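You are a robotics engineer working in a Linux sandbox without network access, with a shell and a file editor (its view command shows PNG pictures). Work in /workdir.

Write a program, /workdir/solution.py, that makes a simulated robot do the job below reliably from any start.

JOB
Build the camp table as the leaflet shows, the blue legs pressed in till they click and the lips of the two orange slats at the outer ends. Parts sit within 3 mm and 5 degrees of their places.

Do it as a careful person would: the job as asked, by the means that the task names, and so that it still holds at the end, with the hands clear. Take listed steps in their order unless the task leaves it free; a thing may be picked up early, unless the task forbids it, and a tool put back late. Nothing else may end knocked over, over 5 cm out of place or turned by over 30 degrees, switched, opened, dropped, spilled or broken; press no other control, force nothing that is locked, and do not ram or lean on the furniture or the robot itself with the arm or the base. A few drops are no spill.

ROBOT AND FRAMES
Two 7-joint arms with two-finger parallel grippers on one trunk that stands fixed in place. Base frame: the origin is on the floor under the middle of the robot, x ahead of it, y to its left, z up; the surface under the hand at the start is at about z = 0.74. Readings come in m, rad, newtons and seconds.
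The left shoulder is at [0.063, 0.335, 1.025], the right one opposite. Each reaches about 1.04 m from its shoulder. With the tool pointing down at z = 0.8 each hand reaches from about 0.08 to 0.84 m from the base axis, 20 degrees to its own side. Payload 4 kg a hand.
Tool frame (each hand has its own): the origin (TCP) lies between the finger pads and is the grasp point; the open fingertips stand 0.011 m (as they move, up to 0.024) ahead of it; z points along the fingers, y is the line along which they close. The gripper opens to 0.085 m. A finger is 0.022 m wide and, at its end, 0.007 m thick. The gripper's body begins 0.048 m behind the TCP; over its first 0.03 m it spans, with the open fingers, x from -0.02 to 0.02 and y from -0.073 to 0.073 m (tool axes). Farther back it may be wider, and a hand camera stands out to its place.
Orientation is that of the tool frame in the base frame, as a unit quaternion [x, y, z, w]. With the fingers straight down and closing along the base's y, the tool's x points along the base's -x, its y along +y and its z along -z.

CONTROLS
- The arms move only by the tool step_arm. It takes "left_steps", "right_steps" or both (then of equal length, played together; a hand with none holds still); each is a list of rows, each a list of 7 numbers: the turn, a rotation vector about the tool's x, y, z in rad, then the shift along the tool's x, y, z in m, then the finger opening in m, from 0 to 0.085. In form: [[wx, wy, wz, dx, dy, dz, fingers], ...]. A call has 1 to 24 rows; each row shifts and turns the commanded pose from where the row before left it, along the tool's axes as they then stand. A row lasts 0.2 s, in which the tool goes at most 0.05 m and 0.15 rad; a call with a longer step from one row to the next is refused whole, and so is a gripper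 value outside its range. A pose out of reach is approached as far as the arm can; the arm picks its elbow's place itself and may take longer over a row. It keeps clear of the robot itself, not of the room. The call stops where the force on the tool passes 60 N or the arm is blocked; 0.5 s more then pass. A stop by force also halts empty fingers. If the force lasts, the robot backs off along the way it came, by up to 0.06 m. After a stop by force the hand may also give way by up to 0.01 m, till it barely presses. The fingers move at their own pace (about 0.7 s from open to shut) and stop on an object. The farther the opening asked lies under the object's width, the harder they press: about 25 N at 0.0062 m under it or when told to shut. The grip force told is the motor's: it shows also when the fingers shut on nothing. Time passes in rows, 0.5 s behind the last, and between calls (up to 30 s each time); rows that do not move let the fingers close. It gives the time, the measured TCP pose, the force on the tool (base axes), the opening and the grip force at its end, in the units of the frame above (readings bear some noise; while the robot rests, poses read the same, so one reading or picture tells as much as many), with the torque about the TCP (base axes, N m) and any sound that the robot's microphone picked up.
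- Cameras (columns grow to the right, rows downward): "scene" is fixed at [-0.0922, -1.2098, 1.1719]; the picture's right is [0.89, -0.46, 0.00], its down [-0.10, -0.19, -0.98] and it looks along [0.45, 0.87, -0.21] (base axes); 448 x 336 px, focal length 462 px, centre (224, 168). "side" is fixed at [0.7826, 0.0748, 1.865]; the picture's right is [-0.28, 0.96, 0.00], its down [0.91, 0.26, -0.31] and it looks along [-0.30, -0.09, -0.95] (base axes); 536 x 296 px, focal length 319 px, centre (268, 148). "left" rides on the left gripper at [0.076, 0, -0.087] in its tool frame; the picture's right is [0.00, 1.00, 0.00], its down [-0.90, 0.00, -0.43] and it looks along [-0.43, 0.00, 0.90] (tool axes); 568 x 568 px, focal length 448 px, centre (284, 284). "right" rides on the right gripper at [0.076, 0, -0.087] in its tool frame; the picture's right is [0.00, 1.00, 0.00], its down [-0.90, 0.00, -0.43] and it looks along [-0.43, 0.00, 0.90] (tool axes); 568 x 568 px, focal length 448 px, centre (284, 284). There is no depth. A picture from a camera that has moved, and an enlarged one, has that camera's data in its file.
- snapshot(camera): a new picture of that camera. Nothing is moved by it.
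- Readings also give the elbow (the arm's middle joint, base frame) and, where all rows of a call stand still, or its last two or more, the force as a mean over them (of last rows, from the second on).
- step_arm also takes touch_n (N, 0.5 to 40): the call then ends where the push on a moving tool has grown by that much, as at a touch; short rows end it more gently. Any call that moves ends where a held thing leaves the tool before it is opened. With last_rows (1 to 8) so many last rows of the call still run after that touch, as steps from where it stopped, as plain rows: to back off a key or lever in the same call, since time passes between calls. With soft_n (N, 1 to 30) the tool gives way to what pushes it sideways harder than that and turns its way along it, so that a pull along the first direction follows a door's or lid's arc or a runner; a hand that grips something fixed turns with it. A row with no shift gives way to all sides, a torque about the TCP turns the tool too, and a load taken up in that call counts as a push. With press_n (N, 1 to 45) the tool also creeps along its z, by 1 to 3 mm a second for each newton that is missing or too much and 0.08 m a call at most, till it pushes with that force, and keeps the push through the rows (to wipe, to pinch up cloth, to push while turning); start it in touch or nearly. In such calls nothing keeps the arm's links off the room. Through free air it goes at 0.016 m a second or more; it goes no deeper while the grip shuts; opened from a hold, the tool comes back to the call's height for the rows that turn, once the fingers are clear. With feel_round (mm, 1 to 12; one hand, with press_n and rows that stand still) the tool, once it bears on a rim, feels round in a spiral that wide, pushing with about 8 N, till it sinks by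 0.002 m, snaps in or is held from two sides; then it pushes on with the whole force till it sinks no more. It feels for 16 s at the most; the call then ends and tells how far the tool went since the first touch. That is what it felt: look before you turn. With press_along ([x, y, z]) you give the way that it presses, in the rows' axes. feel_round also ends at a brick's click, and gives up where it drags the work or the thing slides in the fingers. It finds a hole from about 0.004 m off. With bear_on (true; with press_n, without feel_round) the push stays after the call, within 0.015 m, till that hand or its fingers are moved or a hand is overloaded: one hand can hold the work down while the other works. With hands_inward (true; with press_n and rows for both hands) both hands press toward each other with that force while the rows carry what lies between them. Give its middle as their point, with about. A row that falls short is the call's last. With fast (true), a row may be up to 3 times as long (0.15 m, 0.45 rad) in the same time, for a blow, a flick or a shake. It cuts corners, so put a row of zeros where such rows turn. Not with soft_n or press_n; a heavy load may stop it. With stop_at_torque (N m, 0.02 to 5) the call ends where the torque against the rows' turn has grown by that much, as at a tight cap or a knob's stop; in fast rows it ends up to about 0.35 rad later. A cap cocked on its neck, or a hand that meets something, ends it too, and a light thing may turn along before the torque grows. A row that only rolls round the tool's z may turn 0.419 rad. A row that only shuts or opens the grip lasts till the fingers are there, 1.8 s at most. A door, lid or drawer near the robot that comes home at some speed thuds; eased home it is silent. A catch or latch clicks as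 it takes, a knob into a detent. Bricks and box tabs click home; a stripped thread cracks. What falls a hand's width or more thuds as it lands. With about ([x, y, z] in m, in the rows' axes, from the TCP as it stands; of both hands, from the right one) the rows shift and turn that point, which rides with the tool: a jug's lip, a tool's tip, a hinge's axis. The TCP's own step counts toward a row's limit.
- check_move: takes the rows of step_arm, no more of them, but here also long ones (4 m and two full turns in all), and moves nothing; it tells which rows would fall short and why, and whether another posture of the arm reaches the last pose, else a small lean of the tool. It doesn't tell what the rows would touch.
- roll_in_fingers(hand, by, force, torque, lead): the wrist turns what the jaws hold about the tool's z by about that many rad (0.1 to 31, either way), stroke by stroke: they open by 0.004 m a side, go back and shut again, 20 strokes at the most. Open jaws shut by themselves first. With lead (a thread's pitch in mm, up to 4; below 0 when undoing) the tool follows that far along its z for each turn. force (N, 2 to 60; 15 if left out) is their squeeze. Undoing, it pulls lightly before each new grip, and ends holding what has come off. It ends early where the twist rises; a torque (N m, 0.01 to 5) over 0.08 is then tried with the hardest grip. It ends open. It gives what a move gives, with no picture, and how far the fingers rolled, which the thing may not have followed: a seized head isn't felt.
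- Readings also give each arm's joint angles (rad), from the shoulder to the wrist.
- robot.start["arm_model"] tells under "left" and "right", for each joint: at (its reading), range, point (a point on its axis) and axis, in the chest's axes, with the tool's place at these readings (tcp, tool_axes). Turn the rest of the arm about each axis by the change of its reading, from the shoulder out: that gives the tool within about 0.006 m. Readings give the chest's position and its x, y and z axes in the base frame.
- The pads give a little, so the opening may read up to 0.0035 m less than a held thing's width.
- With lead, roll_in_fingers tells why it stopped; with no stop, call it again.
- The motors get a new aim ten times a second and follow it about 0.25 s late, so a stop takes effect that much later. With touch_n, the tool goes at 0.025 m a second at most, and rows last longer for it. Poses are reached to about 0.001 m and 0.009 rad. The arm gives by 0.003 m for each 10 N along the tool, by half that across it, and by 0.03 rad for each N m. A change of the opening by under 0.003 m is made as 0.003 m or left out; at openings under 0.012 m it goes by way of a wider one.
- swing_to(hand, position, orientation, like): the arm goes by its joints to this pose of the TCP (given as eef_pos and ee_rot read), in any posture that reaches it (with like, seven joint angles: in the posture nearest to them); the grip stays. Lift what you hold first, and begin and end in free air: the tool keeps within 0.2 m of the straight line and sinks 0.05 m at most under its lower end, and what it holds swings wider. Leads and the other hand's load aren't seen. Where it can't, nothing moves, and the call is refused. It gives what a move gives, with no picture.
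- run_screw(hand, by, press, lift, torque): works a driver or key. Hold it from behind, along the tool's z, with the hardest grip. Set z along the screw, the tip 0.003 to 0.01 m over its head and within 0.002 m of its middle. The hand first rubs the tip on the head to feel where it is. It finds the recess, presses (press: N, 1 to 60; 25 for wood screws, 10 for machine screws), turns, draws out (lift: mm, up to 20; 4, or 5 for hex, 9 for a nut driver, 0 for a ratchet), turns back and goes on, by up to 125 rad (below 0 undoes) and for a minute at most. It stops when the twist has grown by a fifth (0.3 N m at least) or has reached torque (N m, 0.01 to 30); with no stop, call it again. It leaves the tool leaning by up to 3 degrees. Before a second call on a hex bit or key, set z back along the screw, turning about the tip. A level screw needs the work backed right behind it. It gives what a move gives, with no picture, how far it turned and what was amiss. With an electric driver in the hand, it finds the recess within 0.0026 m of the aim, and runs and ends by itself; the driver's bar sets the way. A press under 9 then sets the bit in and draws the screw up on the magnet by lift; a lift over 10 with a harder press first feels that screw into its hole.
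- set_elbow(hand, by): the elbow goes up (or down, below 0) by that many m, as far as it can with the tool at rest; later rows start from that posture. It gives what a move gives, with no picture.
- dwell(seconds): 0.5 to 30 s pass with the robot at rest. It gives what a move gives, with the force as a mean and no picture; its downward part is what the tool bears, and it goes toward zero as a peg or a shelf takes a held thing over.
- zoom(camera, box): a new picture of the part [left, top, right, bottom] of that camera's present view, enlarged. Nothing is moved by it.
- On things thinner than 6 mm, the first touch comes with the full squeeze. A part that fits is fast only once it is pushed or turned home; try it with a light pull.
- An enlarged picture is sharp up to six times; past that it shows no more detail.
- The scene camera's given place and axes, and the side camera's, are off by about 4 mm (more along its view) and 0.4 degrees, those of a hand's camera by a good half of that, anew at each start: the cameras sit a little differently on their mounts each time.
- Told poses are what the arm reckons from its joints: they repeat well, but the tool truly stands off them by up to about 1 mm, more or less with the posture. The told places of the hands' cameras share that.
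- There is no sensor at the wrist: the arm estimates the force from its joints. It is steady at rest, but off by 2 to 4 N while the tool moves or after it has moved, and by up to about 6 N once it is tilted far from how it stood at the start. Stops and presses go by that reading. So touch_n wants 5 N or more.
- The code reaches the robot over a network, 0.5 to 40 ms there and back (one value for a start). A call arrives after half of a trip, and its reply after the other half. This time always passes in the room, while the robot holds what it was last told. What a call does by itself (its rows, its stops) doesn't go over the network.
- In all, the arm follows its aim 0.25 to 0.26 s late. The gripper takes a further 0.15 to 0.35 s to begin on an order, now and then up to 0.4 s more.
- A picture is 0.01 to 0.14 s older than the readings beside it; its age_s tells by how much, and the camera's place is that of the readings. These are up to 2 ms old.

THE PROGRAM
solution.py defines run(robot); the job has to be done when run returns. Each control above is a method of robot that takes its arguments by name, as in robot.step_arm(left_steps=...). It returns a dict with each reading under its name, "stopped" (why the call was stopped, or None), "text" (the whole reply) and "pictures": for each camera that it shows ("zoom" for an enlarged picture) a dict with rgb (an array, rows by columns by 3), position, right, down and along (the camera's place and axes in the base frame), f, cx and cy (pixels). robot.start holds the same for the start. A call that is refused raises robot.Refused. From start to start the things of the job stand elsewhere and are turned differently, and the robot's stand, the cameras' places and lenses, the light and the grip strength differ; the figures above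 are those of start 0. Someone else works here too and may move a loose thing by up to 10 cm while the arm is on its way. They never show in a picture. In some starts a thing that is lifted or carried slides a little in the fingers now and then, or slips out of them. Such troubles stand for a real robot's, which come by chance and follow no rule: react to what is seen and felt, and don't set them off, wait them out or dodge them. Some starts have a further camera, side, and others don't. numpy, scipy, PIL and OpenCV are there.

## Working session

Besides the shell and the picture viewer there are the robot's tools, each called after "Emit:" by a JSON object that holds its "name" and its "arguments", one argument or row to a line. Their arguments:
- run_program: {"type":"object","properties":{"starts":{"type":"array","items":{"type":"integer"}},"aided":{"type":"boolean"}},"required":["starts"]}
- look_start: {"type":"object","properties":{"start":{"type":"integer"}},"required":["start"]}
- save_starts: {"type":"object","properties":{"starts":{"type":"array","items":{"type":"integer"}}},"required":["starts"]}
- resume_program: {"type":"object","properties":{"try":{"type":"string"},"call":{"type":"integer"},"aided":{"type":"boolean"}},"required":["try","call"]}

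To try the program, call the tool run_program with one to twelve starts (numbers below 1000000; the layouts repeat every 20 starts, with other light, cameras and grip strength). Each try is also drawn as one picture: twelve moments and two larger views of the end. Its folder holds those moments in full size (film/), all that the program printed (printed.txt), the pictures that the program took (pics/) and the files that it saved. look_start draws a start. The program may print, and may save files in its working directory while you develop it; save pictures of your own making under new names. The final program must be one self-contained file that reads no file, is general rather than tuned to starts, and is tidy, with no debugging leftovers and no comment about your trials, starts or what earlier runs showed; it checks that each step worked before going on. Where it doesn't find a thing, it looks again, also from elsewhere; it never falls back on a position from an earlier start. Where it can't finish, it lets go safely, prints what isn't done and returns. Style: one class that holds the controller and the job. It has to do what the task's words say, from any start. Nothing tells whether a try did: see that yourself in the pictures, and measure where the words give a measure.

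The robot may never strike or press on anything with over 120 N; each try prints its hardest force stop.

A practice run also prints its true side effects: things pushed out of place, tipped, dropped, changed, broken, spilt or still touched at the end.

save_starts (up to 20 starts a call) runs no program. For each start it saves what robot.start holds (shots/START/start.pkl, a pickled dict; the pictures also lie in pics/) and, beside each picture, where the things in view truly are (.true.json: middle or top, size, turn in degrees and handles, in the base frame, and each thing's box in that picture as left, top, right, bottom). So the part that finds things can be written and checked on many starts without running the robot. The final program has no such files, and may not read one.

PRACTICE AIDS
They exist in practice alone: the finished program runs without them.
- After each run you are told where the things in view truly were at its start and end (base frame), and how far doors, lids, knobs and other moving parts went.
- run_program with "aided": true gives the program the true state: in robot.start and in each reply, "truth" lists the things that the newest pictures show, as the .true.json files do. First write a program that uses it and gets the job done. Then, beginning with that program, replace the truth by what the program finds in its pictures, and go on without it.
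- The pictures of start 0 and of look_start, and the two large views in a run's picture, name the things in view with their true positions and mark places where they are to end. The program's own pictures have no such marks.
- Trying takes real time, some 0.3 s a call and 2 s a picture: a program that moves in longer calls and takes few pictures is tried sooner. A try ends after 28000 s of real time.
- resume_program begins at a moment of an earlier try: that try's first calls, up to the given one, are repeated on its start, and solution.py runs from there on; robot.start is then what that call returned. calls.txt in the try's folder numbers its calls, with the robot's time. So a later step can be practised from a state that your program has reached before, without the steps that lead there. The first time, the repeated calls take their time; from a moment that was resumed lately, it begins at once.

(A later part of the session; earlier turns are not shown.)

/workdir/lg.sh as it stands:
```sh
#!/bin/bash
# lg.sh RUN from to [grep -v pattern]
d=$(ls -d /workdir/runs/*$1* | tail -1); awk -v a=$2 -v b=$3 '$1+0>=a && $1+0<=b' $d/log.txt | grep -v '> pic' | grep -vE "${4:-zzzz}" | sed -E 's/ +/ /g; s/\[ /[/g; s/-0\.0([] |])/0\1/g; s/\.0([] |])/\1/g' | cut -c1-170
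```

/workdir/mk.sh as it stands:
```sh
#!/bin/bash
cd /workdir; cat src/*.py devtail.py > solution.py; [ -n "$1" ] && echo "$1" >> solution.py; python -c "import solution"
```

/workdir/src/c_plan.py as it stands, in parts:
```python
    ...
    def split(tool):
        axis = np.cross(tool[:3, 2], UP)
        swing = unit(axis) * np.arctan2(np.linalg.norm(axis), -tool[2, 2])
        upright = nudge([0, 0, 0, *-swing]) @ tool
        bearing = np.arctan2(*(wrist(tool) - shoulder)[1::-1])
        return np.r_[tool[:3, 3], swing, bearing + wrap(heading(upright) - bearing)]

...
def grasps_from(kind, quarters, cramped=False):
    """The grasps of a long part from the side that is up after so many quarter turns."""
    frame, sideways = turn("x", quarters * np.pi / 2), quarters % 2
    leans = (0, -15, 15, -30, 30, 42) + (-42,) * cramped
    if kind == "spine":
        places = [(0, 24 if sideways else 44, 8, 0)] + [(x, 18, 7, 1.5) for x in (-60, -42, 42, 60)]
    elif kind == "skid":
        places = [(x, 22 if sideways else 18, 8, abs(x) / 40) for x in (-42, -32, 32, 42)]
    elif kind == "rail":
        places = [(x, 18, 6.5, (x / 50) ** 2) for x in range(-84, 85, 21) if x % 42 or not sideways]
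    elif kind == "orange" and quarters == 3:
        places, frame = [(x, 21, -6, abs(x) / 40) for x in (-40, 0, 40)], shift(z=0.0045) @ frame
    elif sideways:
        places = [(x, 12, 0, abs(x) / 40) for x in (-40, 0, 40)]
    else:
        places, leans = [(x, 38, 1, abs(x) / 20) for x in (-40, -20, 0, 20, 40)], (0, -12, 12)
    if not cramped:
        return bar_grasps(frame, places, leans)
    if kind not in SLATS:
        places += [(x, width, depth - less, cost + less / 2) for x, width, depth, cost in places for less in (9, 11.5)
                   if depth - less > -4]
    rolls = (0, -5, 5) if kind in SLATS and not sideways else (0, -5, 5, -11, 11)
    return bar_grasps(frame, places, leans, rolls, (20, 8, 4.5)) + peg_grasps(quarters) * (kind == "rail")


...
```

View /workdir/tmp/a.png

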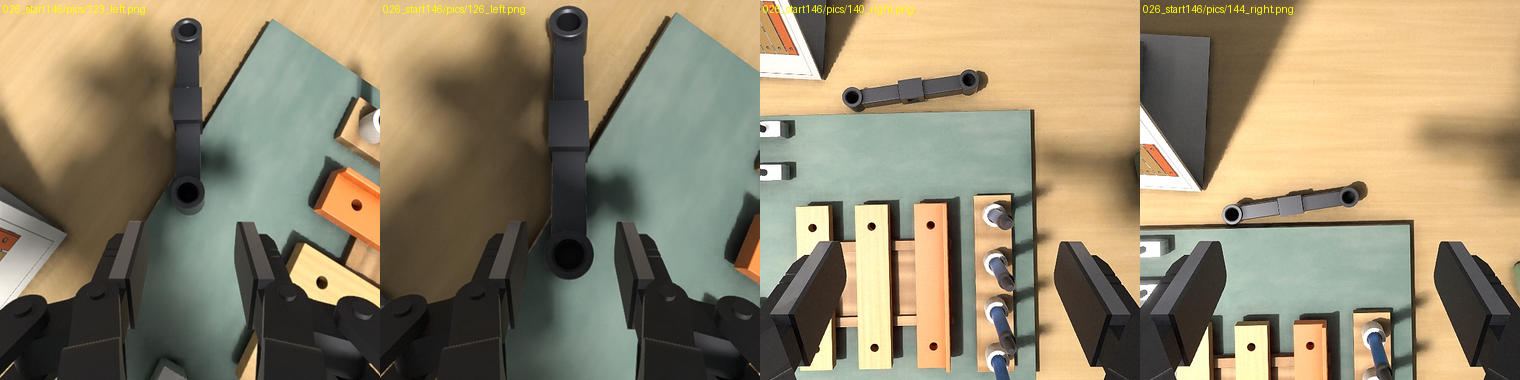

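```bash
cd /workdir; sed -i 's/for x in (-42, -32, 32, 42)\]/for x in (-39, -32, 32, 39)]/' src/c_plan.py; grep -n '39, -32' src/c_plan.py; ./lg.sh 026_start143 338 425 'sfit|weight' | cut -c1-140 | grep -vE 'fit (bamboo|orange)' | head -90
```

```text
104:        places = [(x, 22 if sideways else 18, 8, abs(x) / 40) for x in (-39, -32, 32, 39)]
 338 > l 4 [423.9 190.5 1010.9|180 -25.2 -0.3] F [2.7 -3.3 0.7] w 85.3 q7 -0.74 
 340 fit spine+7 v4 [534 110 767.8|0 0 89] d [-0.1 -0.1 -0. ] 0 n7692 s0.52 x0.52 
 340 fit spine v4 [534.3 110 767.8|0 0 89] d [0.4 -0.1 -0. ] 0 n1900 s0.58 x0.50 
 340 fit skid+2 v4 [535.9 215.2 767.8|0 0 -0.6] d [0.4 -0.1 -0. ] 0.4 n2121 s0.49 x0.53 
 340 fit skid+2 v4 [531.8 5.2 767.8|0 0 -1.2] d [0. -0. 0.] 0 n2002 s0.49 x0.43 
 340 plan_any 1 items 1 items 
 340 take left rail[782.2 36.9 748.5|-76.5 0.2 -88.3] way[-63 -15.3 21.2|0 -82 -90]70 
 341 > l 10 [757.3 97.5 871.7|-180 -21.6 1.7] F [0.2 -2.3 0.8] w 70 q7 -0.69 
 343 fit rail v1 [779.8 37.4 749.7|-91.3 -0.8 -88.5] d [-2.4 0.5 1.1] 14.9 n479 s0.51 x0.43 
 344 > l 3 [780.1 107.4 802.3|179.2 -6.8 1.3] F [1.6 -2.2 1.2] w 70 q7 -0.41 
 346 fit rail v1 [780.1 37.9 749.7|-91 -0.7 -88.3] d [0.3 0.5 -0. ] 0.4 n336 s0.47 x0.44 
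 346 fit rail v2 [779.8 37.7 749.2|-91.1 -0.4 -88.5] d [-0.3 -0.2 -0.5] 0.4 n818 s0.48 x0.41 
 346 fit rail v2 [779.8 37.6 748.9|-91 -0.3 -88.5] d [-0. -0.1 -0.3] 0.2 n818 s0.48 x0.41 
 346 fit rail v2 [779.7 37.7 748.9|-0.9 -0.4 -88.5] d [-0.1 -0. -0.3] 0.1 n772 s0.23 x0.09 BAD
 346 fit rail v2 [779.7 37.7 748.9|89 -0.3 -88.5] d [-0.1 -0. -0.3] 0.1 n526 s0.43 x0.21 
 346 fit rail v2 [779.7 37.7 748.9|179 -0.3 -88.5] d [-0.1 -0. -0.3] 0.1 n252 s0.67 x0.46 
 347 > l 1 [793.6 101.3 795.1|179.3 -7.2 1.3] F [1. -1.7 2.9] w 70 q7 -0.34 
 348 > l 4 [800.6 101.7 775.7|179.8 -8.1 1.3] F [0.3 -1.1 2.1] w 79.5 q7 -0.34 in row 4 (left hand): the force on the tool changed by as muc
 349 > l 3 [786.6 104.7 792.8|179.6 -8.1 1.3] F [0.9 -1.7 2. ] w 69.5 q7 -0.36 
 349 SETBACK the left hand met something on its way to the rail
 349 withdraw 
 350 > l 1 [786.6 104.8 792.9|179.6 -8.1 1.3] F [0.9 -1.7 1.9] w 69.5 q7 -0.36 
 351 > l 3 [782.2 106.1 833.3|179.6 -8.3 1.3] F [1.5 -2.2 2.1] w 69.5 q7 -0.36 
 351 review 
 352 > l 6 [672.3 26 1010.8|-179.8 -25 -0.2] F [1.6 -0.8 1.1] w 85.3 q7 -0.66 
 355 > l 4 [794.3 34.7 1010.2|-180 -24.7 -0.1] F [2. -1.8 1.9] w 85.3 q7 -0.46 
 356 > l 1 [794.4 34.7 1010.3|-179.8 -24.8 -0.2] F [1.9 -1.5 1.5] w 85.3 q7 -0.46 
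 359 > l 4 [812.3 186.1 1011.5|-179.8 -25 0.1] F [2.9 -2.2 0.2] w 85.3 q7 -0.27 
 362 > l 4 [672.2 185.8 1012.6|-179.7 -25.1 0] F [2.7 -1.2 1.1] w 85.3 q7 -0.42 
 365 > l 8 [423.5 29.7 1012|-179.7 -25.1 0] F [3.3 -0.5 1. ] w 85.3 q7 -1.19 
 368 > l 4 [563.9 29.2 1011.1|-179.7 -25 0] F [1.5 -3.2 0. ] w 85.3 q7 -0.88 
 371 > l 4 [564.4 189.1 1011.2|-179.8 -25 -0.1] F [1.7 -3.6 1.6] w 85.3 q7 -0.53 
 374 > l 4 [425.3 189.7 1011.8|-179.7 -25 0] F [3.3 -1.3 1.7] w 85.3 q7 -0.76 
 376 take_stock 8 items 
 376 fit spine+7 v8 [534.3 109.9 767.8|0 0 89] d [-0.1 -0.1 -0. ] 0 n9983 s0.54 x0.52 
 376 fit spine v8 [534.4 109.7 767.8|0 0 88.9] d [0.2 -0.2 -0. ] 0.1 n2719 s0.60 x0.51 
 376 fit skid+2 v8 [535.9 215 767.8|0 0 -0.5] d [0.1 -0.1 -0. ] 0 n2837 s0.50 x0.53 
 376 fit skid+2 v8 [531.8 5.2 767.8|0 0 -1.1] d [0.1 0.1 0. ] 0.1 n2635 s0.49 x0.46 
 376 find_parts 8 items 
 376 check_built 8 items 
 376 fit rail v8 [463.5 110.9 848.1|0.8 0 88.9] d [-0.6 -0.1 -0.6] 0.8 n1655 s0.69 x0.65 
 376 check_loose 8 items 
 376 fit rail v8 [779.2 37 748.9|-91 0 -88.6] d [-0.6 -0.7 -0.3] 0.4 n2562 s0.46 x0.45 
 376 check_loose = False
 376 orange[556.2 -215.9 769.9|0.1 0.1 179.3] orange[561.8 301.3 768.8|0.4 0 179.3] bamboo[556.3 -148.2 769|0.1 0 -0.7] bamboo[557.1 -80.5 7
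 376 mat [599.5 101 755.8|0 0 -0.6] ['[840.6 118.7 740|0 0 12.6]']
 376 finish_started 
 376 fill (rail,1) t=471 clock=502
 376 inspect 
 377 > l 5 [425 29 1011.4|-179.5 -25 0] F [1.2 -1.7 1. ] w 85.3 q7 -1.23 
 380 > l 4 [564.3 29 1012.1|-179.7 -25 0] F [0.4 -3.4 1.3] w 85.3 q7 -0.95 
 383 > l 5 [564.9 189.1 1011.4|-179.7 -25 0] F [0.8 -2.9 0.9] w 85.3 q7 -0.59 
 386 > l 4 [424.1 189.2 1012|-179.6 -25.1 -0.1] F [3.2 -1.1 -0.1] w 85.3 q7 -0.77 
 388 fit spine+7 v4 [534.2 109.6 767.8|0 0 88.9] d [-0.3 -0.1 -0. ] 0 n7619 s0.55 x0.55 
 388 fit spine v4 [534.3 109.6 767.8|0 0 89] d [0.1 -0. -0. ] 0 n1816 s0.61 x0.55 
 388 fit skid+2 v4 [535.8 214.9 767.8|0 0 -0.5] d [0.1 0. -0. ] 0.1 n2167 s0.51 x0.55 
 388 fit skid+2 v4 [531.7 5.1 767.8|0 0 -1.1] d [0.2 -0. -0. ] 0 n1996 s0.48 x0.43 
 388 plan_any 1 items 1 items 
 388 take left rail[779.2 37 748.9|-91 0 -88.6] way[-63 -15.6 21.2|0 -75 -90]70 
 389 > l 10 [772.4 101 872.4|-179.7 -13.9 1.2] F [1.5 -2.4 0.5] w 70.5 q7 -0.48 
 391 fit rail v1 [779.5 37.3 748.8|-90.6 -0.1 -88.6] d [0.3 0.3 -0.1] 0.4 n379 s0.43 x0.45 
 392 > l 2 [789.2 100.9 801.7|-179.8 -14.3 1.4] F [0.8 -1.9 2.9] w 70.5 q7 -0.48 
 394 fit rail v1 [779.5 37.8 748.6|-90.6 -0.3 -88.5] d [-0.1 0.4 -0.1] 0.2 n325 s0.47 x0.46 
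 394 fit rail v2 [779.5 37.5 748.7|-90.4 -0.2 -88.5] d [0. -0.3 0. ] 0.3 n706 s0.44 x0.44 
 394 fit rail v2 [779.5 37.5 748.6|-90.3 -0.1 -88.6] d [-0. -0. -0.1] 0.1 n706 s0.44 x0.44 
 394 fit rail v2 [779.7 37.2 749.3|-0.4 -0.2 -88.5] d [0.2 -0.3 0.7] 0.1 n650 s0.26 x0.11 BAD
 394 fit rail v2 [779.7 37.3 749.1|89.7 -0.2 -88.5] d [0.2 -0.2 0.5] 0.1 n526 s0.37 x0.19 
 394 fit rail v2 [779.7 37.2 749.3|179.6 -0.2 -88.6] d [0.2 -0.4 0.7] 0.1 n234 s0.70 x0.56 
 395 > l 1 [791.5 101 795.3|-179.8 -14.3 1.4] F [-0.1 -1.8 1.9] w 70.5 q7 -0.48 
 396 > l 4 [799.2 101.5 763.3|-179.8 -14.3 1.4] F [-1.5 -1.6 2.1] w 70.5 q7 -0.47 
 397 > l 1 [799.9 101.1 765.1|179.9 -14.5 1.4] F [-2. -1.3 3.1] w 50 q7 -0.47 
 397 take = True
 398 > l 3 [799.5 100.6 794.2|-179.9 -14.5 1.4] F [0.3 -1.5 -1.2] w 50 q7 -0.48 
 398 regrasp left [603.7 109 848.8|0 0 88.9] 
 398 hand_over plan(over 1.2 way[42 0 17.6|180 0 180]38) 
 399 > l 23 [523.6 -4.6 997|179.8 -60.1 -89.7] F [-0.5 -3.6 0.3] w 50 q7 1.08 
 401 fit rail v1 [460.6 -2.3 972.3|-45.5 -0.2 -180] d [0. -0.3 -0.2] 0.5 n207 s0.47 x0.42 
 402 > l 1 [523.6 -4.9 997.8|179.6 -60.1 -89.6] F [-0.4 -3.6 -0.4] w 50 q7 1.08 
 404 fit rail v1 [460.5 -2.3 972.3|-45.5 -0.3 180] d [0. 0. 0.1] 0.1 n207 s0.47 x0.42 
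 404 take right rail[460.5 -2.3 972.3|-45.5 -0.3 180] way[42 0 17.6|180 0 180]38 
 405 > r 11 [419.3 -93.8 1062.1|-134.5 0.6 -0.1] F [0.9 0. 1.3] w 37.5 q7 0.48 
 407 fit rail v1 [460.6 -1.5 969.9|-45.2 0 -179.8] d [-0.1 -0.1 -1.3] 0.3 n395 s0.47 x0.42 
 408 > r 2 [418.6 -42.5 1010.2|-134.8 0.4 0.3] F [0.9 0.4 1.7] w 37.5 q7 0.56 
 410 fit rail v1 [460.3 -1.8 970.1|-45.6 0 -179.9] d [-0.4 -0.4 -1.1] 0.5 n393 s0.46 x0.37 
 410 fit rail v2 [460.8 -2.2 970.6|-45.1 0.2 180] d [0.5 -0.4 0.5] 0.5 n788 s0.45 x0.36 
 411 > r 1 [418.4 -37.1 1005.7|-134.8 0.1 0.3] F [0.6 -0.5 1.5] w 37.5 q7 0.57 
 412 > r 4 [418.2 -14.1 983.9|-135 -0.3 0] F [0.3 0. 2.7] w 37.5 q7 0.60 
 413 > r 1 [418.2 -14.1 983.8|-135.1 -0.1 0] F [-0.1 -0.2 2.7] w 18 q7 0.60 
 413 take = True
 413 let_go left 0.02 
```

```bash
cd /workdir; cat src/*.py > tmp/final.py; awk 'length>120{print FILENAME": "FNR": "length}' src/*.py; python -m pyflakes tmp/final.py 2>&1 | head; python - <<'E'
import ast,re
s=open('/workdir/tmp/final.py').read(); t=ast.parse(s)
names=[n.name for n in ast.walk(t) if isinstance(n,(ast.FunctionDef,ast.ClassDef))]+[x.id for n in t.body if isinstance(n,ast.Assign) for tt in n.targets for x in ast.walk(tt) if isinstance(x,ast.Name)]
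print([n for n in names if len(re.findall(r'\b%s\b'%n,s))<2])
print(len(s.split('\n')), max(len(l) for l in s.split('\n')))
print([(n.name,n.end_lineno-n.lineno) for n in ast.walk(t) if isinstance(n,ast.FunctionDef) and n.end_lineno-n.lineno>32])
E
grep -n '#' tmp/final.py | grep -v -- '-----' | cut -c1-140; ./mk.sh
```

```text
src/d4_places.py: 191: 121
python3.13: No module named pyflakes
['__init__']
2281 121
[('fit', 59), ('take', 36)]
24:# Measures of the kit.
25:SKID_AT = 0.105          # skid from the spine's middle
26:SOCKET_AT = 0.070        # socket from the skid's middle
28:PIN_AT = 0.086           # a leg's pin over its foot
30:LEG_FOOT = -0.008        # a clicked leg's foot over the skid's axis
31:RAIL_OVER_FOOT = 0.089   # a seated rail's axis over the leg's foot
34:RACK_HEIGHT = 0.008      # a stored slat's underside over the mat
35:CUP_HEIGHT = 0.010       # a stored leg's foot over the mat
37:# How far off its place a part is lined up, and the two strokes that bring it in.
40:# How far off (mm) and askew (degrees) a part may look while it can only be in its place.
608:CLEARLY_SEEN, FAINTLY_SEEN = 70, 20     # weights of evidence for a part
761:NEAREST, FARTHEST = 0.262, 0.722     # from shoulder to wrist
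764:# The turns of a part that are easily taken for one another.
970:    PATIENCE = 7     # setbacks in a row before it gives up
```

Emit:
{"name": "run_program", "arguments": {
  "starts": [140,142,144,145,147,149,150,186]
}}

```text
start 140: the program ran to its end; ended at 1492 s after 969 calls; force stops 0; side effects: none; picture: runs/027_start140/film.png
truly, at the start (base frame, m): table spine middle [0.408, 0.043, 0.767], turned -36.0 degrees; black table skid middle [0.699, 0.263, 0.76], turned -78.0 degrees; pegged table rail middle [0.561, -0.023, 0.77], turned -94.0 degrees; black table skid middle [0.641, -0.294, 0.764], turned 48.0 degrees; pegged table rail middle [0.618, -0.018, 0.77], turned -88.0 degrees; bamboo slat middle [0.418, 0.395, 0.769], turned -90.0 degrees; bamboo slat middle [0.418, 0.327, 0.769], turned -90.0 degrees; bamboo slat middle [0.418, 0.259, 0.769], turned -90.0 degrees; bamboo slat middle [0.418, -0.191, 0.769], turned -90.0 degrees; bamboo slat middle [0.418, -0.259, 0.769], turned -90.0 degrees; orange edge slat middle [0.418, 0.191, 0.773], turned -90.0 degrees; orange edge slat middle [0.418, -0.327, 0.773], turned -90.0 degrees; blue table leg middle [0.333, -0.4, 0.813], turned -90.0 degrees; blue table leg middle [0.388, -0.4, 0.813], turned -90.0 degrees; blue table leg middle [0.443, -0.4, 0.813], turned -90.0 degrees; blue table leg middle [0.498, -0.4, 0.813], turned -90.0 degrees
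truly, at the end (base frame, m): table spine middle [0.42, -0.001, 0.767], turned -89.0 degrees; black table skid middle [0.421, -0.106, 0.767], turned -89.0 degrees; pegged table rail middle [0.49, 0.0, 0.854], turned -89.0 degrees; black table skid middle [0.419, 0.104, 0.767], turned 91.0 degrees; pegged table rail middle [0.35, -0.002, 0.854], turned -89.0 degrees; bamboo slat middle [0.418, 0.126, 0.863], turned -89.0 degrees; bamboo slat middle [0.419, 0.082, 0.863], turned -89.0 degrees; bamboo slat middle [0.42, 0.041, 0.863], turned -90.0 degrees; bamboo slat middle [0.42, -0.001, 0.863], turned -89.0 degrees; bamboo slat middle [0.421, -0.043, 0.863], turned -90.0 degrees; orange edge slat middle [0.418, 0.191, 0.773], turned -90.0 degrees; orange edge slat middle [0.418, -0.327, 0.773], turned -90.0 degrees; blue table leg middle [0.351, -0.107, 0.808], turned -59.0 degrees; blue table leg middle [0.491, -0.105, 0.808], turned -44.0 degrees; blue table leg middle [0.349, 0.103, 0.808], turned -29.0 degrees; blue table leg middle [0.489, 0.105, 0.808], turned -29.0 degrees
setback: the rail left the right hand
setback: the bamboo left the left hand
setback: the bamboo can't be taken where it lies
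setback: the bamboo can't be taken where it lies
setback: the bamboo can't be taken where it lies
setback: the bamboo can't be taken where it lies
setback: the bamboo can't be taken where it lies
setback: the bamboo can't be taken where it lies
setback: the bamboo can't be taken where it lies
not done: bamboo, orange

start 142: the program ran to its end; ended at 798 s after 647 calls; force stops 0; side effects: none; picture: runs/027_start142/film.png
truly, at the start (base frame, m): table spine middle [0.429, -0.079, 0.767], turned 176.0 degrees; black table skid middle [0.683, 0.315, 0.752], turned 3.0 degrees; pegged table rail middle [0.586, 0.013, 0.77], turned -90.0 degrees; black table skid middle [0.694, -0.32, 0.752], turned -179.0 degrees; pegged table rail middle [0.636, 0.014, 0.77], turned -90.0 degrees; bamboo slat middle [0.449, 0.418, 0.769], turned -90.0 degrees; bamboo slat middle [0.449, 0.35, 0.769], turned -90.0 degrees; bamboo slat middle [0.45, 0.282, 0.769], turned -90.0 degrees; bamboo slat middle [0.452, -0.168, 0.769], turned -90.0 degrees; bamboo slat middle [0.453, -0.236, 0.769], turned -90.0 degrees; orange edge slat middle [0.45, 0.214, 0.773], turned -90.0 degrees; orange edge slat middle [0.453, -0.304, 0.773], turned -90.0 degrees; blue table leg middle [0.369, -0.378, 0.813], turned -90.0 degrees; blue table leg middle [0.424, -0.378, 0.813], turned -90.0 degrees; blue table leg middle [0.479, -0.377, 0.813], turned -90.0 degrees; blue table leg middle [0.534, -0.377, 0.813], turned -90.0 degrees
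truly, at the end (base frame, m): table spine middle [0.451, 0.022, 0.767], turned -89.0 degrees; black table skid middle [0.448, 0.128, 0.767], turned 92.0 degrees; pegged table rail middle [0.381, 0.02, 0.854], turned -89.0 degrees; black table skid middle [0.452, -0.083, 0.767], turned -88.0 degrees; pegged table rail middle [0.52, 0.025, 0.854], turned -89.0 degrees; bamboo slat middle [0.452, -0.061, 0.863], turned -88.0 degrees; bamboo slat middle [0.449, 0.106, 0.863], turned -88.0 degrees; bamboo slat middle [0.449, 0.065, 0.863], turned -88.0 degrees; bamboo slat middle [0.451, 0.022, 0.863], turned -89.0 degrees; bamboo slat middle [0.452, -0.019, 0.863], turned -88.0 degrees; orange edge slat middle [0.448, 0.148, 0.868], turned 91.0 degrees; orange edge slat middle [0.453, -0.104, 0.868], turned -88.0 degrees; blue table leg middle [0.382, -0.085, 0.808], turned -58.0 degrees; blue table leg middle [0.522, -0.081, 0.808], turned -59.0 degrees; blue table leg middle [0.378, 0.126, 0.808], turned -20.0 degrees; blue table leg middle [0.518, 0.13, 0.808], turned -59.0 degrees
the table is built

start 144: the program ran to its end; ended at 782 s after 645 calls; force stops 0; side effects: none; picture: runs/027_start144/film.png
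truly, at the start (base frame, m): table spine middle [0.487, -0.141, 0.767], turned -160.0 degrees; black table skid middle [0.722, 0.339, 0.767], turned -102.0 degrees; pegged table rail middle [0.66, -0.072, 0.77], turned -90.0 degrees; black table skid middle [0.753, -0.461, 0.763], turned -54.0 degrees; pegged table rail middle [0.71, -0.072, 0.77], turned -90.0 degrees; bamboo slat middle [0.527, 0.334, 0.769], turned -90.0 degrees; bamboo slat middle [0.526, 0.266, 0.769], turned -90.0 degrees; bamboo slat middle [0.526, 0.198, 0.769], turned -90.0 degrees; bamboo slat middle [0.525, -0.252, 0.769], turned -90.0 degrees; bamboo slat middle [0.525, -0.32, 0.769], turned -90.0 degrees; orange edge slat middle [0.526, 0.13, 0.773], turned -90.0 degrees; orange edge slat middle [0.524, -0.388, 0.773], turned -90.0 degrees; blue table leg middle [0.439, -0.461, 0.813], turned -90.0 degrees; blue table leg middle [0.494, -0.461, 0.813], turned -90.0 degrees; blue table leg middle [0.549, -0.461, 0.813], turned -90.0 degrees; blue table leg middle [0.604, -0.462, 0.813], turned -90.0 degrees
truly, at the end (base frame, m): table spine middle [0.503, -0.062, 0.767], turned -90.0 degrees; black table skid middle [0.503, 0.044, 0.767], turned -90.0 degrees; pegged table rail middle [0.433, -0.062, 0.854], turned -90.0 degrees; black table skid middle [0.502, -0.167, 0.767], turned 90.0 degrees; pegged table rail middle [0.573, -0.062, 0.854], turned 90.0 degrees; bamboo slat middle [0.503, -0.146, 0.863], turned -90.0 degrees; bamboo slat middle [0.503, 0.022, 0.863], turned -90.0 degrees; bamboo slat middle [0.503, -0.02, 0.863], turned -90.0 degrees; bamboo slat middle [0.503, -0.062, 0.863], turned -90.0 degrees; bamboo slat middle [0.504, -0.104, 0.863], turned -90.0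 degrees; orange edge slat middle [0.504, 0.064, 0.868], turned 90.0 degrees; orange edge slat middle [0.503, -0.188, 0.867], turned -90.0 degrees; blue table leg middle [0.573, 0.044, 0.808], turned -30.0 degrees; blue table leg middle [0.572, -0.167, 0.808], turned -30.0 degrees; blue table leg middle [0.432, -0.167, 0.808], turned -60.0 degrees; blue table leg middle [0.433, 0.043, 0.808], turned -30.0 degrees
the table is built

start 145: the program ran to its end; ended at 917 s after 755 calls; force stops 0; side effects: none; picture: runs/027_start145/film.png
truly, at the start (base frame, m): table spine middle [0.443, 0.098, 0.767], turned -122.0 degrees; black table skid middle [0.686, 0.357, 0.765], turned 112.0 degrees; pegged table rail middle [0.603, 0.09, 0.77], turned -90.0 degrees; black table skid middle [0.72, -0.241, 0.752], turned 15.0 degrees; pegged table rail middle [0.653, 0.09, 0.77], turned -90.0 degrees; bamboo slat middle [0.468, 0.495, 0.769], turned -90.0 degrees; bamboo slat middle [0.468, 0.427, 0.769], turned -90.0 degrees; bamboo slat middle [0.468, 0.359, 0.769], turned -90.0 degrees; bamboo slat middle [0.468, -0.091, 0.769], turned -90.0 degrees; bamboo slat middle [0.468, -0.159, 0.769], turned -90.0 degrees; orange edge slat middle [0.468, 0.291, 0.773], turned -90.0 degrees; orange edge slat middle [0.468, -0.227, 0.773], turned -90.0 degrees; blue table leg middle [0.383, -0.3, 0.813], turned -90.0 degrees; blue table leg middle [0.438, -0.3, 0.813], turned -90.0 degrees; blue table leg middle [0.493, -0.3, 0.813], turned -90.0 degrees; blue table leg middle [0.548, -0.3, 0.813], turned -90.0 degrees
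truly, at the end (base frame, m): table spine middle [0.449, 0.101, 0.767], turned -90.0 degrees; black table skid middle [0.45, 0.206, 0.767], turned 90.0 degrees; pegged table rail middle [0.379, 0.1, 0.854], turned -90.0 degrees; black table skid middle [0.449, -0.005, 0.767], turned 90.0 degrees; pegged table rail middle [0.52, 0.1, 0.854], turned -90.0 degrees; bamboo slat middle [0.45, 0.016, 0.863], turned -90.0 degrees; bamboo slat middle [0.45, 0.185, 0.863], turned -90.0 degrees; bamboo slat middle [0.45, 0.143, 0.863], turned -90.0 degrees; bamboo slat middle [0.45, 0.1, 0.863], turned -90.0 degrees; bamboo slat middle [0.449, 0.059, 0.863], turned -90.0 degrees; orange edge slat middle [0.45, 0.227, 0.868], turned 90.0 degrees; orange edge slat middle [0.449, -0.025, 0.868], turned -90.0 degrees; blue table leg middle [0.379, -0.004, 0.808], turned -30.0 degrees; blue table leg middle [0.519, -0.005, 0.808], turned -60.0 degrees; blue table leg middle [0.38, 0.205, 0.808], turned -41.0 degrees; blue table leg middle [0.52, 0.206, 0.808], turned -60.0 degrees
setback: the bamboo left the left hand
setback: the orange left the right hand
the table is built

start 147: the program ran to its end; ended at 755 s after 635 calls; force stops 0; side effects: none; picture: runs/027_start147/film.png
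truly, at the start (base frame, m): table spine middle [0.354, -0.017, 0.767], turned 142.0 degrees; black table skid middle [0.606, 0.424, 0.767], turned 162.0 degrees; pegged table rail middle [0.543, 0.019, 0.77], turned -92.0 degrees; black table skid middle [0.646, -0.264, 0.762], turned 84.0 degrees; pegged table rail middle [0.593, 0.018, 0.77], turned -92.0 degrees; bamboo slat middle [0.42, 0.428, 0.769], turned -92.0 degrees; bamboo slat middle [0.418, 0.36, 0.769], turned -92.0 degrees; bamboo slat middle [0.416, 0.292, 0.769], turned -92.0 degrees; bamboo slat middle [0.403, -0.158, 0.769], turned -92.0 degrees; bamboo slat middle [0.401, -0.226, 0.769], turned -92.0 degrees; orange edge slat middle [0.414, 0.224, 0.773], turned -92.0 degrees; orange edge slat middle [0.399, -0.294, 0.773], turned -92.0 degrees; blue table leg middle [0.312, -0.364, 0.813], turned -92.0 degrees; blue table leg middle [0.367, -0.366, 0.813], turned -92.0 degrees; blue table leg middle [0.422, -0.367, 0.813], turned -92.0 degrees; blue table leg middle [0.477, -0.369, 0.813], turned -92.0 degrees
truly, at the end (base frame, m): table spine middle [0.41, 0.029, 0.767], turned 88.0 degrees; black table skid middle [0.407, -0.076, 0.767], turned 88.0 degrees; pegged table rail middle [0.341, 0.031, 0.854], turned -92.0 degrees; black table skid middle [0.414, 0.134, 0.767], turned 88.0 degrees; pegged table rail middle [0.48, 0.026, 0.854], turned -92.0 degrees; bamboo slat middle [0.408, -0.055, 0.863], turned -92.0 degrees; bamboo slat middle [0.413, 0.113, 0.863], turned -92.0 degrees; bamboo slat middle [0.412, 0.07, 0.863], turned -92.0 degrees; bamboo slat middle [0.41, 0.029, 0.863], turned -92.0 degrees; bamboo slat middle [0.409, -0.013, 0.863], turned -92.0 degrees;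 orange edge slat middle [0.414, 0.155, 0.868], turned 88.0 degrees; orange edge slat middle [0.407, -0.097, 0.868], turned -92.0 degrees; blue table leg middle [0.337, -0.074, 0.808], turned -33.0 degrees; blue table leg middle [0.477, -0.078, 0.808], turned -65.0 degrees; blue table leg middle [0.344, 0.137, 0.808], turned -34.0 degrees; blue table leg middle [0.484, 0.132, 0.808], turned -35.0 degrees
the table is built

start 149: the program ran to its end; ended at 768 s after 645 calls; force stops 0; side effects: none; picture: runs/027_start149/film.png
truly, at the start (base frame, m): table spine middle [0.309, 0.044, 0.767], turned 119.0 degrees; black table skid middle [0.605, 0.378, 0.752], turned -178.0 degrees; pegged table rail middle [0.5, 0.046, 0.77], turned -92.0 degrees; black table skid middle [0.585, -0.344, 0.752], turned -179.0 degrees; pegged table rail middle [0.55, 0.045, 0.77], turned -92.0 degrees; bamboo slat middle [0.377, 0.455, 0.769], turned -92.0 degrees; bamboo slat middle [0.375, 0.387, 0.769], turned -92.0 degrees; bamboo slat middle [0.373, 0.319, 0.769], turned -92.0 degrees; bamboo slat middle [0.36, -0.131, 0.769], turned -92.0 degrees; bamboo slat middle [0.358, -0.199, 0.769], turned -92.0 degrees; orange edge slat middle [0.371, 0.251, 0.773], turned -92.0 degrees; orange edge slat middle [0.357, -0.267, 0.773], turned -92.0 degrees; blue table leg middle [0.269, -0.338, 0.813], turned -92.0 degrees; blue table leg middle [0.324, -0.339, 0.813], turned -92.0 degrees; blue table leg middle [0.379, -0.341, 0.813], turned -92.0 degrees; blue table leg middle [0.434, -0.342, 0.813], turned -92.0 degrees
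truly, at the end (base frame, m): table spine middle [0.367, 0.062, 0.767], turned 88.0 degrees; black table skid middle [0.364, -0.044, 0.767], turned -91.0 degrees; pegged table rail middle [0.298, 0.063, 0.854], turned -92.0 degrees; black table skid middle [0.37, 0.167, 0.767], turned -91.0 degrees; pegged table rail middle [0.438, 0.06, 0.854], turned -92.0 degrees; bamboo slat middle [0.365, -0.022, 0.863], turned -91.0 degrees; bamboo slat middle [0.37, 0.146, 0.863], turned -91.0 degrees; bamboo slat middle [0.368, 0.104, 0.863], turned -91.0 degrees; bamboo slat middle [0.367, 0.062, 0.863], turned -91.0 degrees; bamboo slat middle [0.367, 0.02, 0.863], turned -92.0 degrees; orange edge slat middle [0.372, 0.187, 0.868], turned 89.0 degrees; orange edge slat middle [0.364, -0.064, 0.868], turned -91.0 degrees; blue table leg middle [0.294, -0.042, 0.808], turned -32.0 degrees; blue table leg middle [0.434, -0.045, 0.808], turned -64.0 degrees; blue table leg middle [0.3, 0.168, 0.808], turned -33.0 degrees; blue table leg middle [0.44, 0.165, 0.808], turned -33.0 degrees
the table is built

start 150: the program ran to its end; ended at 845 s after 698 calls; force stops 0; side effects: none; picture: runs/027_start150/film.png
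truly, at the start (base frame, m): table spine middle [0.501, -0.009, 0.767], turned 56.0 degrees; black table skid middle [0.827, 0.322, 0.761], turned -85.0 degrees; pegged table rail middle [0.688, -0.027, 0.77], turned -92.0 degrees; black table skid middle [0.793, -0.378, 0.752], turned -177.0 degrees; pegged table rail middle [0.738, -0.029, 0.77], turned -92.0 degrees; bamboo slat middle [0.564, 0.381, 0.769], turned -92.0 degrees; bamboo slat middle [0.562, 0.313, 0.769], turned -92.0 degrees; bamboo slat middle [0.56, 0.245, 0.769], turned -92.0 degrees; bamboo slat middle [0.548, -0.205, 0.769], turned -92.0 degrees; bamboo slat middle [0.546, -0.272, 0.769], turned -92.0 degrees; orange edge slat middle [0.558, 0.177, 0.773], turned -92.0 degrees; orange edge slat middle [0.544, -0.34, 0.773], turned -92.0 degrees; blue table leg middle [0.457, -0.411, 0.813], turned -92.0 degrees; blue table leg middle [0.512, -0.413, 0.813], turned -92.0 degrees; blue table leg middle [0.567, -0.414, 0.813], turned -92.0 degrees; blue table leg middle [0.622, -0.416, 0.813], turned -92.0 degrees
truly, at the end (base frame, m): table spine middle [0.532, -0.015, 0.767], turned 89.0 degrees; black table skid middle [0.531, -0.12, 0.767], turned -92.0 degrees; pegged table rail middle [0.462, -0.012, 0.854], turned -91.0 degrees; black table skid middle [0.534, 0.091, 0.767], turned -93.0 degrees; pegged table rail middle [0.602, -0.018, 0.854], turned -91.0 degrees; bamboo slat middle [0.531, -0.098, 0.863], turned -92.0 degrees; bamboo slat middle [0.534, 0.069, 0.863], turned -93.0 degrees; bamboo slat middle [0.534, 0.027, 0.863], turned -93.0 degrees; bamboo slat middle [0.532, -0.014, 0.863], turned -92.0 degrees; bamboo slat middle [0.532, -0.057, 0.863], turned -92.0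 degrees; orange edge slat middle [0.535, 0.111, 0.868], turned 87.0 degrees; orange edge slat middle [0.531, -0.141, 0.868], turned -92.0 degrees; blue table leg middle [0.461, -0.117, 0.808], turned -64.0 degrees; blue table leg middle [0.464, 0.094, 0.808], turned -34.0 degrees; blue table leg middle [0.604, 0.088, 0.808], turned -64.0 degrees; leg holder middle [0.54, -0.413, 0.769], turned -92.0 degrees
setback: the bamboo left the right hand
the table is built

start 186: the program ran to its end; ended at 588 s after 362 calls; force stops 0; side effects: none; picture: runs/027_start186/film.png
truly, at the start (base frame, m): table spine middle [0.528, 0.067, 0.767], turned 32.0 degrees; black table skid middle [0.821, 0.424, 0.76], turned 68.0 degrees; pegged table rail middle [0.693, 0.102, 0.77], turned -89.0 degrees; black table skid middle [0.787, -0.209, 0.763], turned 32.0 degrees; pegged table rail middle [0.743, 0.103, 0.77], turned -89.0 degrees; bamboo slat middle [0.549, 0.504, 0.769], turned -89.0 degrees; bamboo slat middle [0.55, 0.436, 0.769], turned -89.0 degrees; bamboo slat middle [0.552, 0.368, 0.769], turned -89.0 degrees; bamboo slat middle [0.562, -0.082, 0.769], turned -89.0 degrees; bamboo slat middle [0.563, -0.15, 0.769], turned -89.0 degrees; orange edge slat middle [0.553, 0.3, 0.773], turned -89.0 degrees; orange edge slat middle [0.565, -0.218, 0.773], turned -89.0 degrees; blue table leg middle [0.481, -0.293, 0.813], turned -89.0 degrees; blue table leg middle [0.536, -0.292, 0.813], turned -89.0 degrees; blue table leg middle [0.591, -0.291, 0.813], turned -89.0 degrees; blue table leg middle [0.646, -0.289, 0.813], turned -89.0 degrees
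truly, at the end (base frame, m): table spine middle [0.531, 0.109, 0.767], turned 93.0 degrees; black table skid middle [0.525, 0.214, 0.767], turned -88.0 degrees; pegged table rail middle [0.693, 0.102, 0.77], turned -89.0 degrees; black table skid middle [0.864, -0.155, 0.754], turned 22.0 degrees; pegged table rail middle [0.743, 0.103, 0.77], turned -89.0 degrees; bamboo slat middle [0.549, 0.504, 0.769], turned -89.0 degrees; bamboo slat middle [0.55, 0.436, 0.769], turned -89.0 degrees; bamboo slat middle [0.552, 0.368, 0.769], turned -89.0 degrees; bamboo slat middle [0.562, -0.082, 0.769], turned -89.0 degrees; bamboo slat middle [0.563, -0.15, 0.769], turned -89.0 degrees; orange edge slat middle [0.553, 0.3, 0.773], turned -89.0 degrees; orange edge slat middle [0.565, -0.218, 0.773], turned -89.0 degrees; blue table leg middle [0.481, -0.293, 0.813], turned -89.0 degrees; blue table leg middle [0.536, -0.292, 0.813], turned -89.0 degrees; blue table leg middle [0.591, -0.291, 0.813], turned -89.0 degrees; blue table leg middle [0.646, -0.289, 0.813], turned -89.0 degrees
setback: the right hand did not get through
setback: there is no room to lay the skid down
setback: there is no room to lay the skid down
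setback: there is no room to lay the skid down
setback: the skid left the right hand
setback: the skid can't be taken where it lies
setback: the skid can't be taken where it lies
setback: the skid can't be taken where it lies
not done: skid, leg, rail, bamboo, orange
```

```bash
cd /workdir; ./lg.sh 027_start186 90 215 'sfit|weight|fit (bamboo|orange|leg|rail)|find_parts|check_' | cut -c1-150 | head -90
```

```text
 92 > l 5 [525.4 214 907.4|179.9 -0.2 2.2] F [0.8 1.9 -1.6] w 60 q7 -0.32 
 94 fit spine v2 [530.8 108.2 767.5|0 0 93.5] d [2.2 -2. -0. ] 1.4 n779 s0.49 x0.43 
 94 fit spine v2 [530.8 108.2 767.5|0 0 93.5] d [0. 0. -0.] 0 n779 s0.49 x0.43 
 94 fit skid v2 [524.5 214 768.3|0.3 0.1 -178] d [0.3 -0.2 0.4] 0.6 n933 s0.59 x0.68 
 94 fill (skid,-1) t=190 clock=157
 94 plan_any 1 items 1 items 
 94 plan_any = plan(right 5.3 way[-40.2 0 16.5|180 30 180]38)
 95 > l 10 [359.1 520.1 1020.4|179.9 0.1 17.1] F [0.8 1. -1.9] w 60 q7 0.30 
 95 take right skid[786.5 -208.3 761.1|-5.8 7.6 -58.6] way[-40.2 0 16.5|180 30 180]38 
 96 > r 22 [738.7 -141.6 884.7|-174.1 22.1 124.6] F [-2. 3.6 -3. ] w 38.1 q7 1.69 
 98 fit skid v1 [786.8 -210.8 761.2|-11.2 7.1 -59] d [0.3 -2.5 0.1] 5.4 n580 s0.51 x0.39 
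 99 > r 2 [736.5 -174.5 817.9|-167.9 22.2 127.1] F [-2.9 1.2 -0.8] w 38.1 q7 1.72 
 101 fit skid v1 [787.2 -210.6 762|-12.1 6.9 -59] d [0.4 0.2 0.8] 0.9 n424 s0.54 x0.39 
 101 fit skid v2 [786.1 -209.1 763.1|-11.8 7.3 -59] d [-1.1 1.6 1.1] 0.5 n1004 s0.51 x0.41 
 101 fit skid v2 [785.8 -208.6 763.6|-11.7 7.4 -59] d [-0.3 0.5 0.5] 0.1 n1003 s0.51 x0.41 
 101 fit skid v2 [787.9 -211.2 761.4|78.9 6.7 -59] d [1.8 -2.1 -1.7] 0.9 n949 s0.36 x0.14 
 101 fit skid v2 [788.1 -210.3 763.8|-92.3 6 -59] d [2. -1.3 0.7] 9.6 n995 s0.35 x0.16 
 102 SHORT row 1 (row 1: joint 4 at its end (1 is at the shoulder); short by 0.004 m and 0 rad)
 102 > r 2 [748.9 -169.2 816.7|-168.1 22.2 127] F [-1. 2. -0.8] w 38.1 q7 1.82 
 104 SHORT row 1 (row 1: joint 4 at its end (1 is at the shoulder); short by 0.009 m and 0.017 rad)
 104 > r 2 [750.3 -168.4 816.2|-168.1 22.3 127.6] F [-3.2 0.2 -0.9] w 38.1 q7 1.83 
 106 SHORT row 1 (row 1: joint 4 at its end (1 is at the shoulder); short by 0.018 m and 0.017 rad)
 106 > r 1 [750.6 -167.9 815.5|-168.1 22.3 127.6] F [-0.6 1.5 -1. ] w 38.1 q7 1.83 
 107 SETBACK the right hand did not get through
 107 withdraw 
 108 > r 1 [750.6 -168 815.7|-168.1 22.3 127.6] F [-0.5 1.5 -0.9] w 38.1 q7 1.83 
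 109 > r 3 [734 -175.9 854.3|-168 22.3 127.6] F [-0.3 1.1 -2.1] w 38.1 q7 1.76 
 109 review 
 110 > r 22 [623.3 -255.9 1010.1|-179.9 -25.3 -0.4] F [-1.6 0.2 -0.3] w 84.9 q7 -0.14 
 113 > r 4 [763.9 -255.8 1010.2|-179.9 -25.1 -0.2] F [-1.1 1.5 -0.9] w 84.9 q7 -0.08 
 116 > r 4 [764.6 -96.1 1009.9|179.8 -25.2 -0.3] F [0.5 1.2 -2.8] w 84.9 q7 -0.35 
 119 > r 4 [623.7 -95.2 1010.9|-179.8 -25.5 -0.3] F [-1.7 1.9 -1.2] w 84.9 q7 -0.51 
 122 > r 6 [421 29.6 1010.3|-179.9 -25.4 -0.2] F [-1.2 1.1 -1.9] w 84.9 q7 -1.12 
 125 > r 4 [561.1 28.9 1009.8|179.9 -25 -0.2] F [1. 1.5 -0.8] w 84.9 q7 -0.80 
 128 > r 5 [562 188.9 1010|179.8 -25.2 -0.2] F [-0.9 0.5 -1. ] w 84.9 q7 -0.91 
 131 > r 4 [422.5 187.8 1010.7|-179.9 -25.5 -0.2] F [-1.3 2.8 -1.5] w 84.9 q7 -1.15 
 133 take_stock 8 items 
 133 fit spine+1 v8 [529.7 107.9 767.5|0 0 93] d [-1.1 -0.3 -0. ] 0.5 n4086 s0.59 x0.56 
 133 fit spine v8 [529.7 108.3 767.5|0 0 93] d [0. 0.4 -0. ] 0.1 n2239 s0.61 x0.53 
 133 fit skid v8 [524.3 213.6 767.5|0 0 1.7] d [-0.1 -0.2 -0. ] 0.2 n1846 s0.59 x0.58 
 133 fit skid v8 [524.3 213.7 767|-0.5 -0.1 1.7] d [0. 0.1 -0.5] 0.5 n1842 s0.59 x0.57 
 133 fit skid v8 [785.9 -208.9 762.8|-11.6 7.4 -59.2] d [-0.2 0.1 -0.3] 0.3 n2555 s0.58 x0.56 
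 133 orange[563.8 -218 769.5|0.6 0.2 -178.7] orange[552.5 299.7 768.7|0.3 -0.2 -178.8] bamboo[562.2 -150.2 769.4|-0.1 -0.1 1.3] bamboo[560.8 -82.2 769
 133 mat [597 100.2 755.5|0 0 1.3] ['[823.2 131.2 740|0 0 -2.9]']
 133 finish_started 
 133 fill (skid,-1) t=218 clock=199
 133 plan_any 1 items 1 items 
 133 plan_any = plan(right 5.5 way[-42.9 0 15.2|180 42 180]38)
 133 take right skid[785.9 -208.9 762.8|-11.6 7.4 -59.2] way[-42.9 0 15.2|180 42 180]38 
 134 > r 22 [735.7 -120 873.2|-172.3 34.1 125.8] F [-2. 1.9 -1.9] w 38.4 q7 1.59 
 136 fit skid v1 [786.5 -209.5 762.1|-10.9 7.2 -59] d [0.6 -0.6 -0.7] 0.7 n540 s0.61 x0.44 
 137 > r 2 [757.5 -152.8 814.4|-172.6 34.5 125.6] F [-1.4 1.7 -1.2] w 38.4 q7 1.56 
 139 fit skid v1 [786.6 -210.3 762.4|-12 7.1 -58.8] d [0.1 -0.8 0.3] 1.2 n359 s0.65 x0.55 
 139 fit skid v2 [786.3 -209.2 762.7|-10.9 7.2 -58.9] d [-0.3 1. 0.3] 1.1 n893 s0.60 x0.46 
 139 fit skid v2 [786.2 -209 762.8|-10.9 7.2 -58.9] d [-0.1 0.3 0.1] 0 n892 s0.60 x0.46 
 139 fit skid v2 [789.1 -213.5 761.7|83 6.2 -58.8] d [2.7 -4.2 -1. ] 4.1 n861 s0.38 x0.16 
 139 fit skid v2 [791.6 -217.7 757.9|-99 4.6 -59] d [5.3 -8.4 -4.7] 3.2 n944 s0.45 x0.19 
 140 > r 1 [759.2 -156.7 809.3|-172.7 34.4 125.6] F [-1.2 1.1 -1.2] w 38.4 q7 1.55 
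 141 > r 4 [766.7 -174.1 783.5|-172.7 34.4 125.6] F [-1.2 -0.5 -0.8] w 38.4 q7 1.55 
 142 > r 1 [766.6 -173.8 783.4|-173.1 34.3 125.3] F [-1.3 1.1 0.3] w 18 q7 1.54 
 142 take = True
 143 > r 3 [766.8 -173.7 812.9|-172.8 34.3 125.5] F [-2.8 1.6 -1.3] w 18 q7 1.58 
 143 regrasp right [535.2 3.4 767.5|0 0 3] 
 143 lay_aside right [535.2 3.4 767.5|0 0 3] 
 143 SETBACK there is no room to lay the skid down
 143 withdraw 
 144 > r 1 [766.8 -173.6 812.9|-172.9 34.4 125.5] F [-2.5 1.2 -1.1] w 18 q7 1.58 
 145 > r 3 [766.5 -173.9 852.3|-172.8 34.3 125.5] F [-1.3 0.6 -1.8] w 18 q7 1.62 
 145 lay_aside right 
 145 SETBACK there is no room to lay the skid down
 145 withdraw 
 146 > r 1 [766.6 -173.9 853.1|-172.9 34.4 125.5] F [-0.8 1.6 -1.7] w 18 q7 1.62 
 147 > r 3 [765.4 -174 892.9|-172.8 34.3 125.5] F [-1.2 1.8 -3.2] w 18 q7 1.67 
 147 lay_aside right 
 147 SETBACK there is no room to lay the skid down
 147 withdraw 
 148 > r 1 [765.4 -174.1 892.7|-172.9 34.4 125.5] F [-1.8 1.7 -2. ] w 18 q7 1.67 
 149 > r 3 [758.2 -178.1 933.1|-173 34.4 125.4] F [-2.6 1.9 -1.8] w 0 q7 1.70 in row 3 (right hand): the held thing left the tool; the comma thud
 150 SETBACK the skid left the right hand
 150 withdraw 
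 151 > r 1 [758.2 -178 932.9|-173.1 34.5 125.4] F [-2.5 2. -1.8] w 27.9 q7 1.70 
 152 > r 3 [750.5 -181.6 973|-173 34.4 125.4] F [-1.8 1.5 -2.9] w 27.9 q7 1.74 
 152 review 
 153 > r 22 [640.7 -261.7 1011.3|-180 -24.8 -0.1] F [-0.8 1.5 1.1] w 85.2 q7 -0.11 
 156 > r 4 [780.4 -262.8 1009.7|179.9 -24.5 -0.1] F [-0.9 -0.3 -0.4] w 85.2 q7 -0.06 
 159 > r 5 [780.9 -103 1010.8|179.7 -24.7 -0.2] F [-0.8 1.2 -3.2] w 85.2 q7 -0.33 
 162 > r 4 [639.9 -101.9 1011.1|180 -25 0] F [-0.3 1.1 -1.1] w 85.2 q7 -0.47 
 165 > r 7 [420 27.2 1011.9|179.9 -25.1 -0.1] F [-1.7 0.7 -0.4] w 85.2 q7 -1.12 
 168 > r 4 [560.2 28.1 1010.8|179.9 -24.6 0] F [-1.2 1.2 -2.3] w 85.2 q7 -0.79 
 171 > r 5 [559.4 187.8 1011.3|179.9 -24.8 0] F [-0.1 1.6 -1.9] w 85.2 q7 -0.91 
```

```bash
cd /workdir; ./lg.sh 027_start140 0 9999 | grep -E 'SETBACK|END|SHORT|REFUSED|WAYOUT|regrasp|shove|find_frame|fill .(bamboo|orange)|take (left|right) bamboo' | cut -c1-150 | head -24
```

```text
 346 SETBACK the rail left the right hand
 419 fill (bamboo,0) t=495 clock=559
 419 take right bamboo[417.5 -191.4 769.4|0.2 -0.2 0.2] way[0 0 21.5|180 0 0]58 
 458 fill (bamboo,1) t=532 clock=600
 459 take left bamboo[417 258.7 768.8|-0.2 0.3 0.2] way[0 0 21.5|180 0 0]58 
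 501 fill (bamboo,2) t=572 clock=648
 501 take left bamboo[417.1 326.8 768.7|0.1 -0.1 0.1] way[3.1 0 22.3|180 12 0]58 
 537 fill (bamboo,-1) t=605 clock=685
 538 take right bamboo[417.7 -259.7 769.3|-0.1 0 0.1] way[0 0 21.5|180 0 0]58 
 574 fill (bamboo,-2) t=635 clock=726
 575 take left bamboo[417 394.8 768.9|-0.1 -0.1 0.1] way[3.1 0 22.3|180 12 0]58 
 587 SETBACK the bamboo left the left hand
 601 fill (bamboo,-2) t=670 clock=760
 601 shove bamboo[417.2 125.4 863.3|-1.2 0 1] 
 601 SETBACK the bamboo can't be taken where it lies
 625 fill (bamboo,-2) t=716 clock=802
 625 shove bamboo[417.2 125.5 863.2|-0.9 0.1 0.9] 
 625 SETBACK the bamboo can't be taken where it lies
 685 fill (bamboo,-2) t=816 clock=922
 685 shove bamboo[417.1 125.5 863.4|-0.9 0 0.9] 
 685 SETBACK the bamboo can't be taken where it lies
 755 fill (bamboo,-2) t=944 clock=1055
 755 shove bamboo[417.1 125.6 863.5|-0.6 0 0.9] 
 755 SETBACK the bamboo can't be taken where it lies
```

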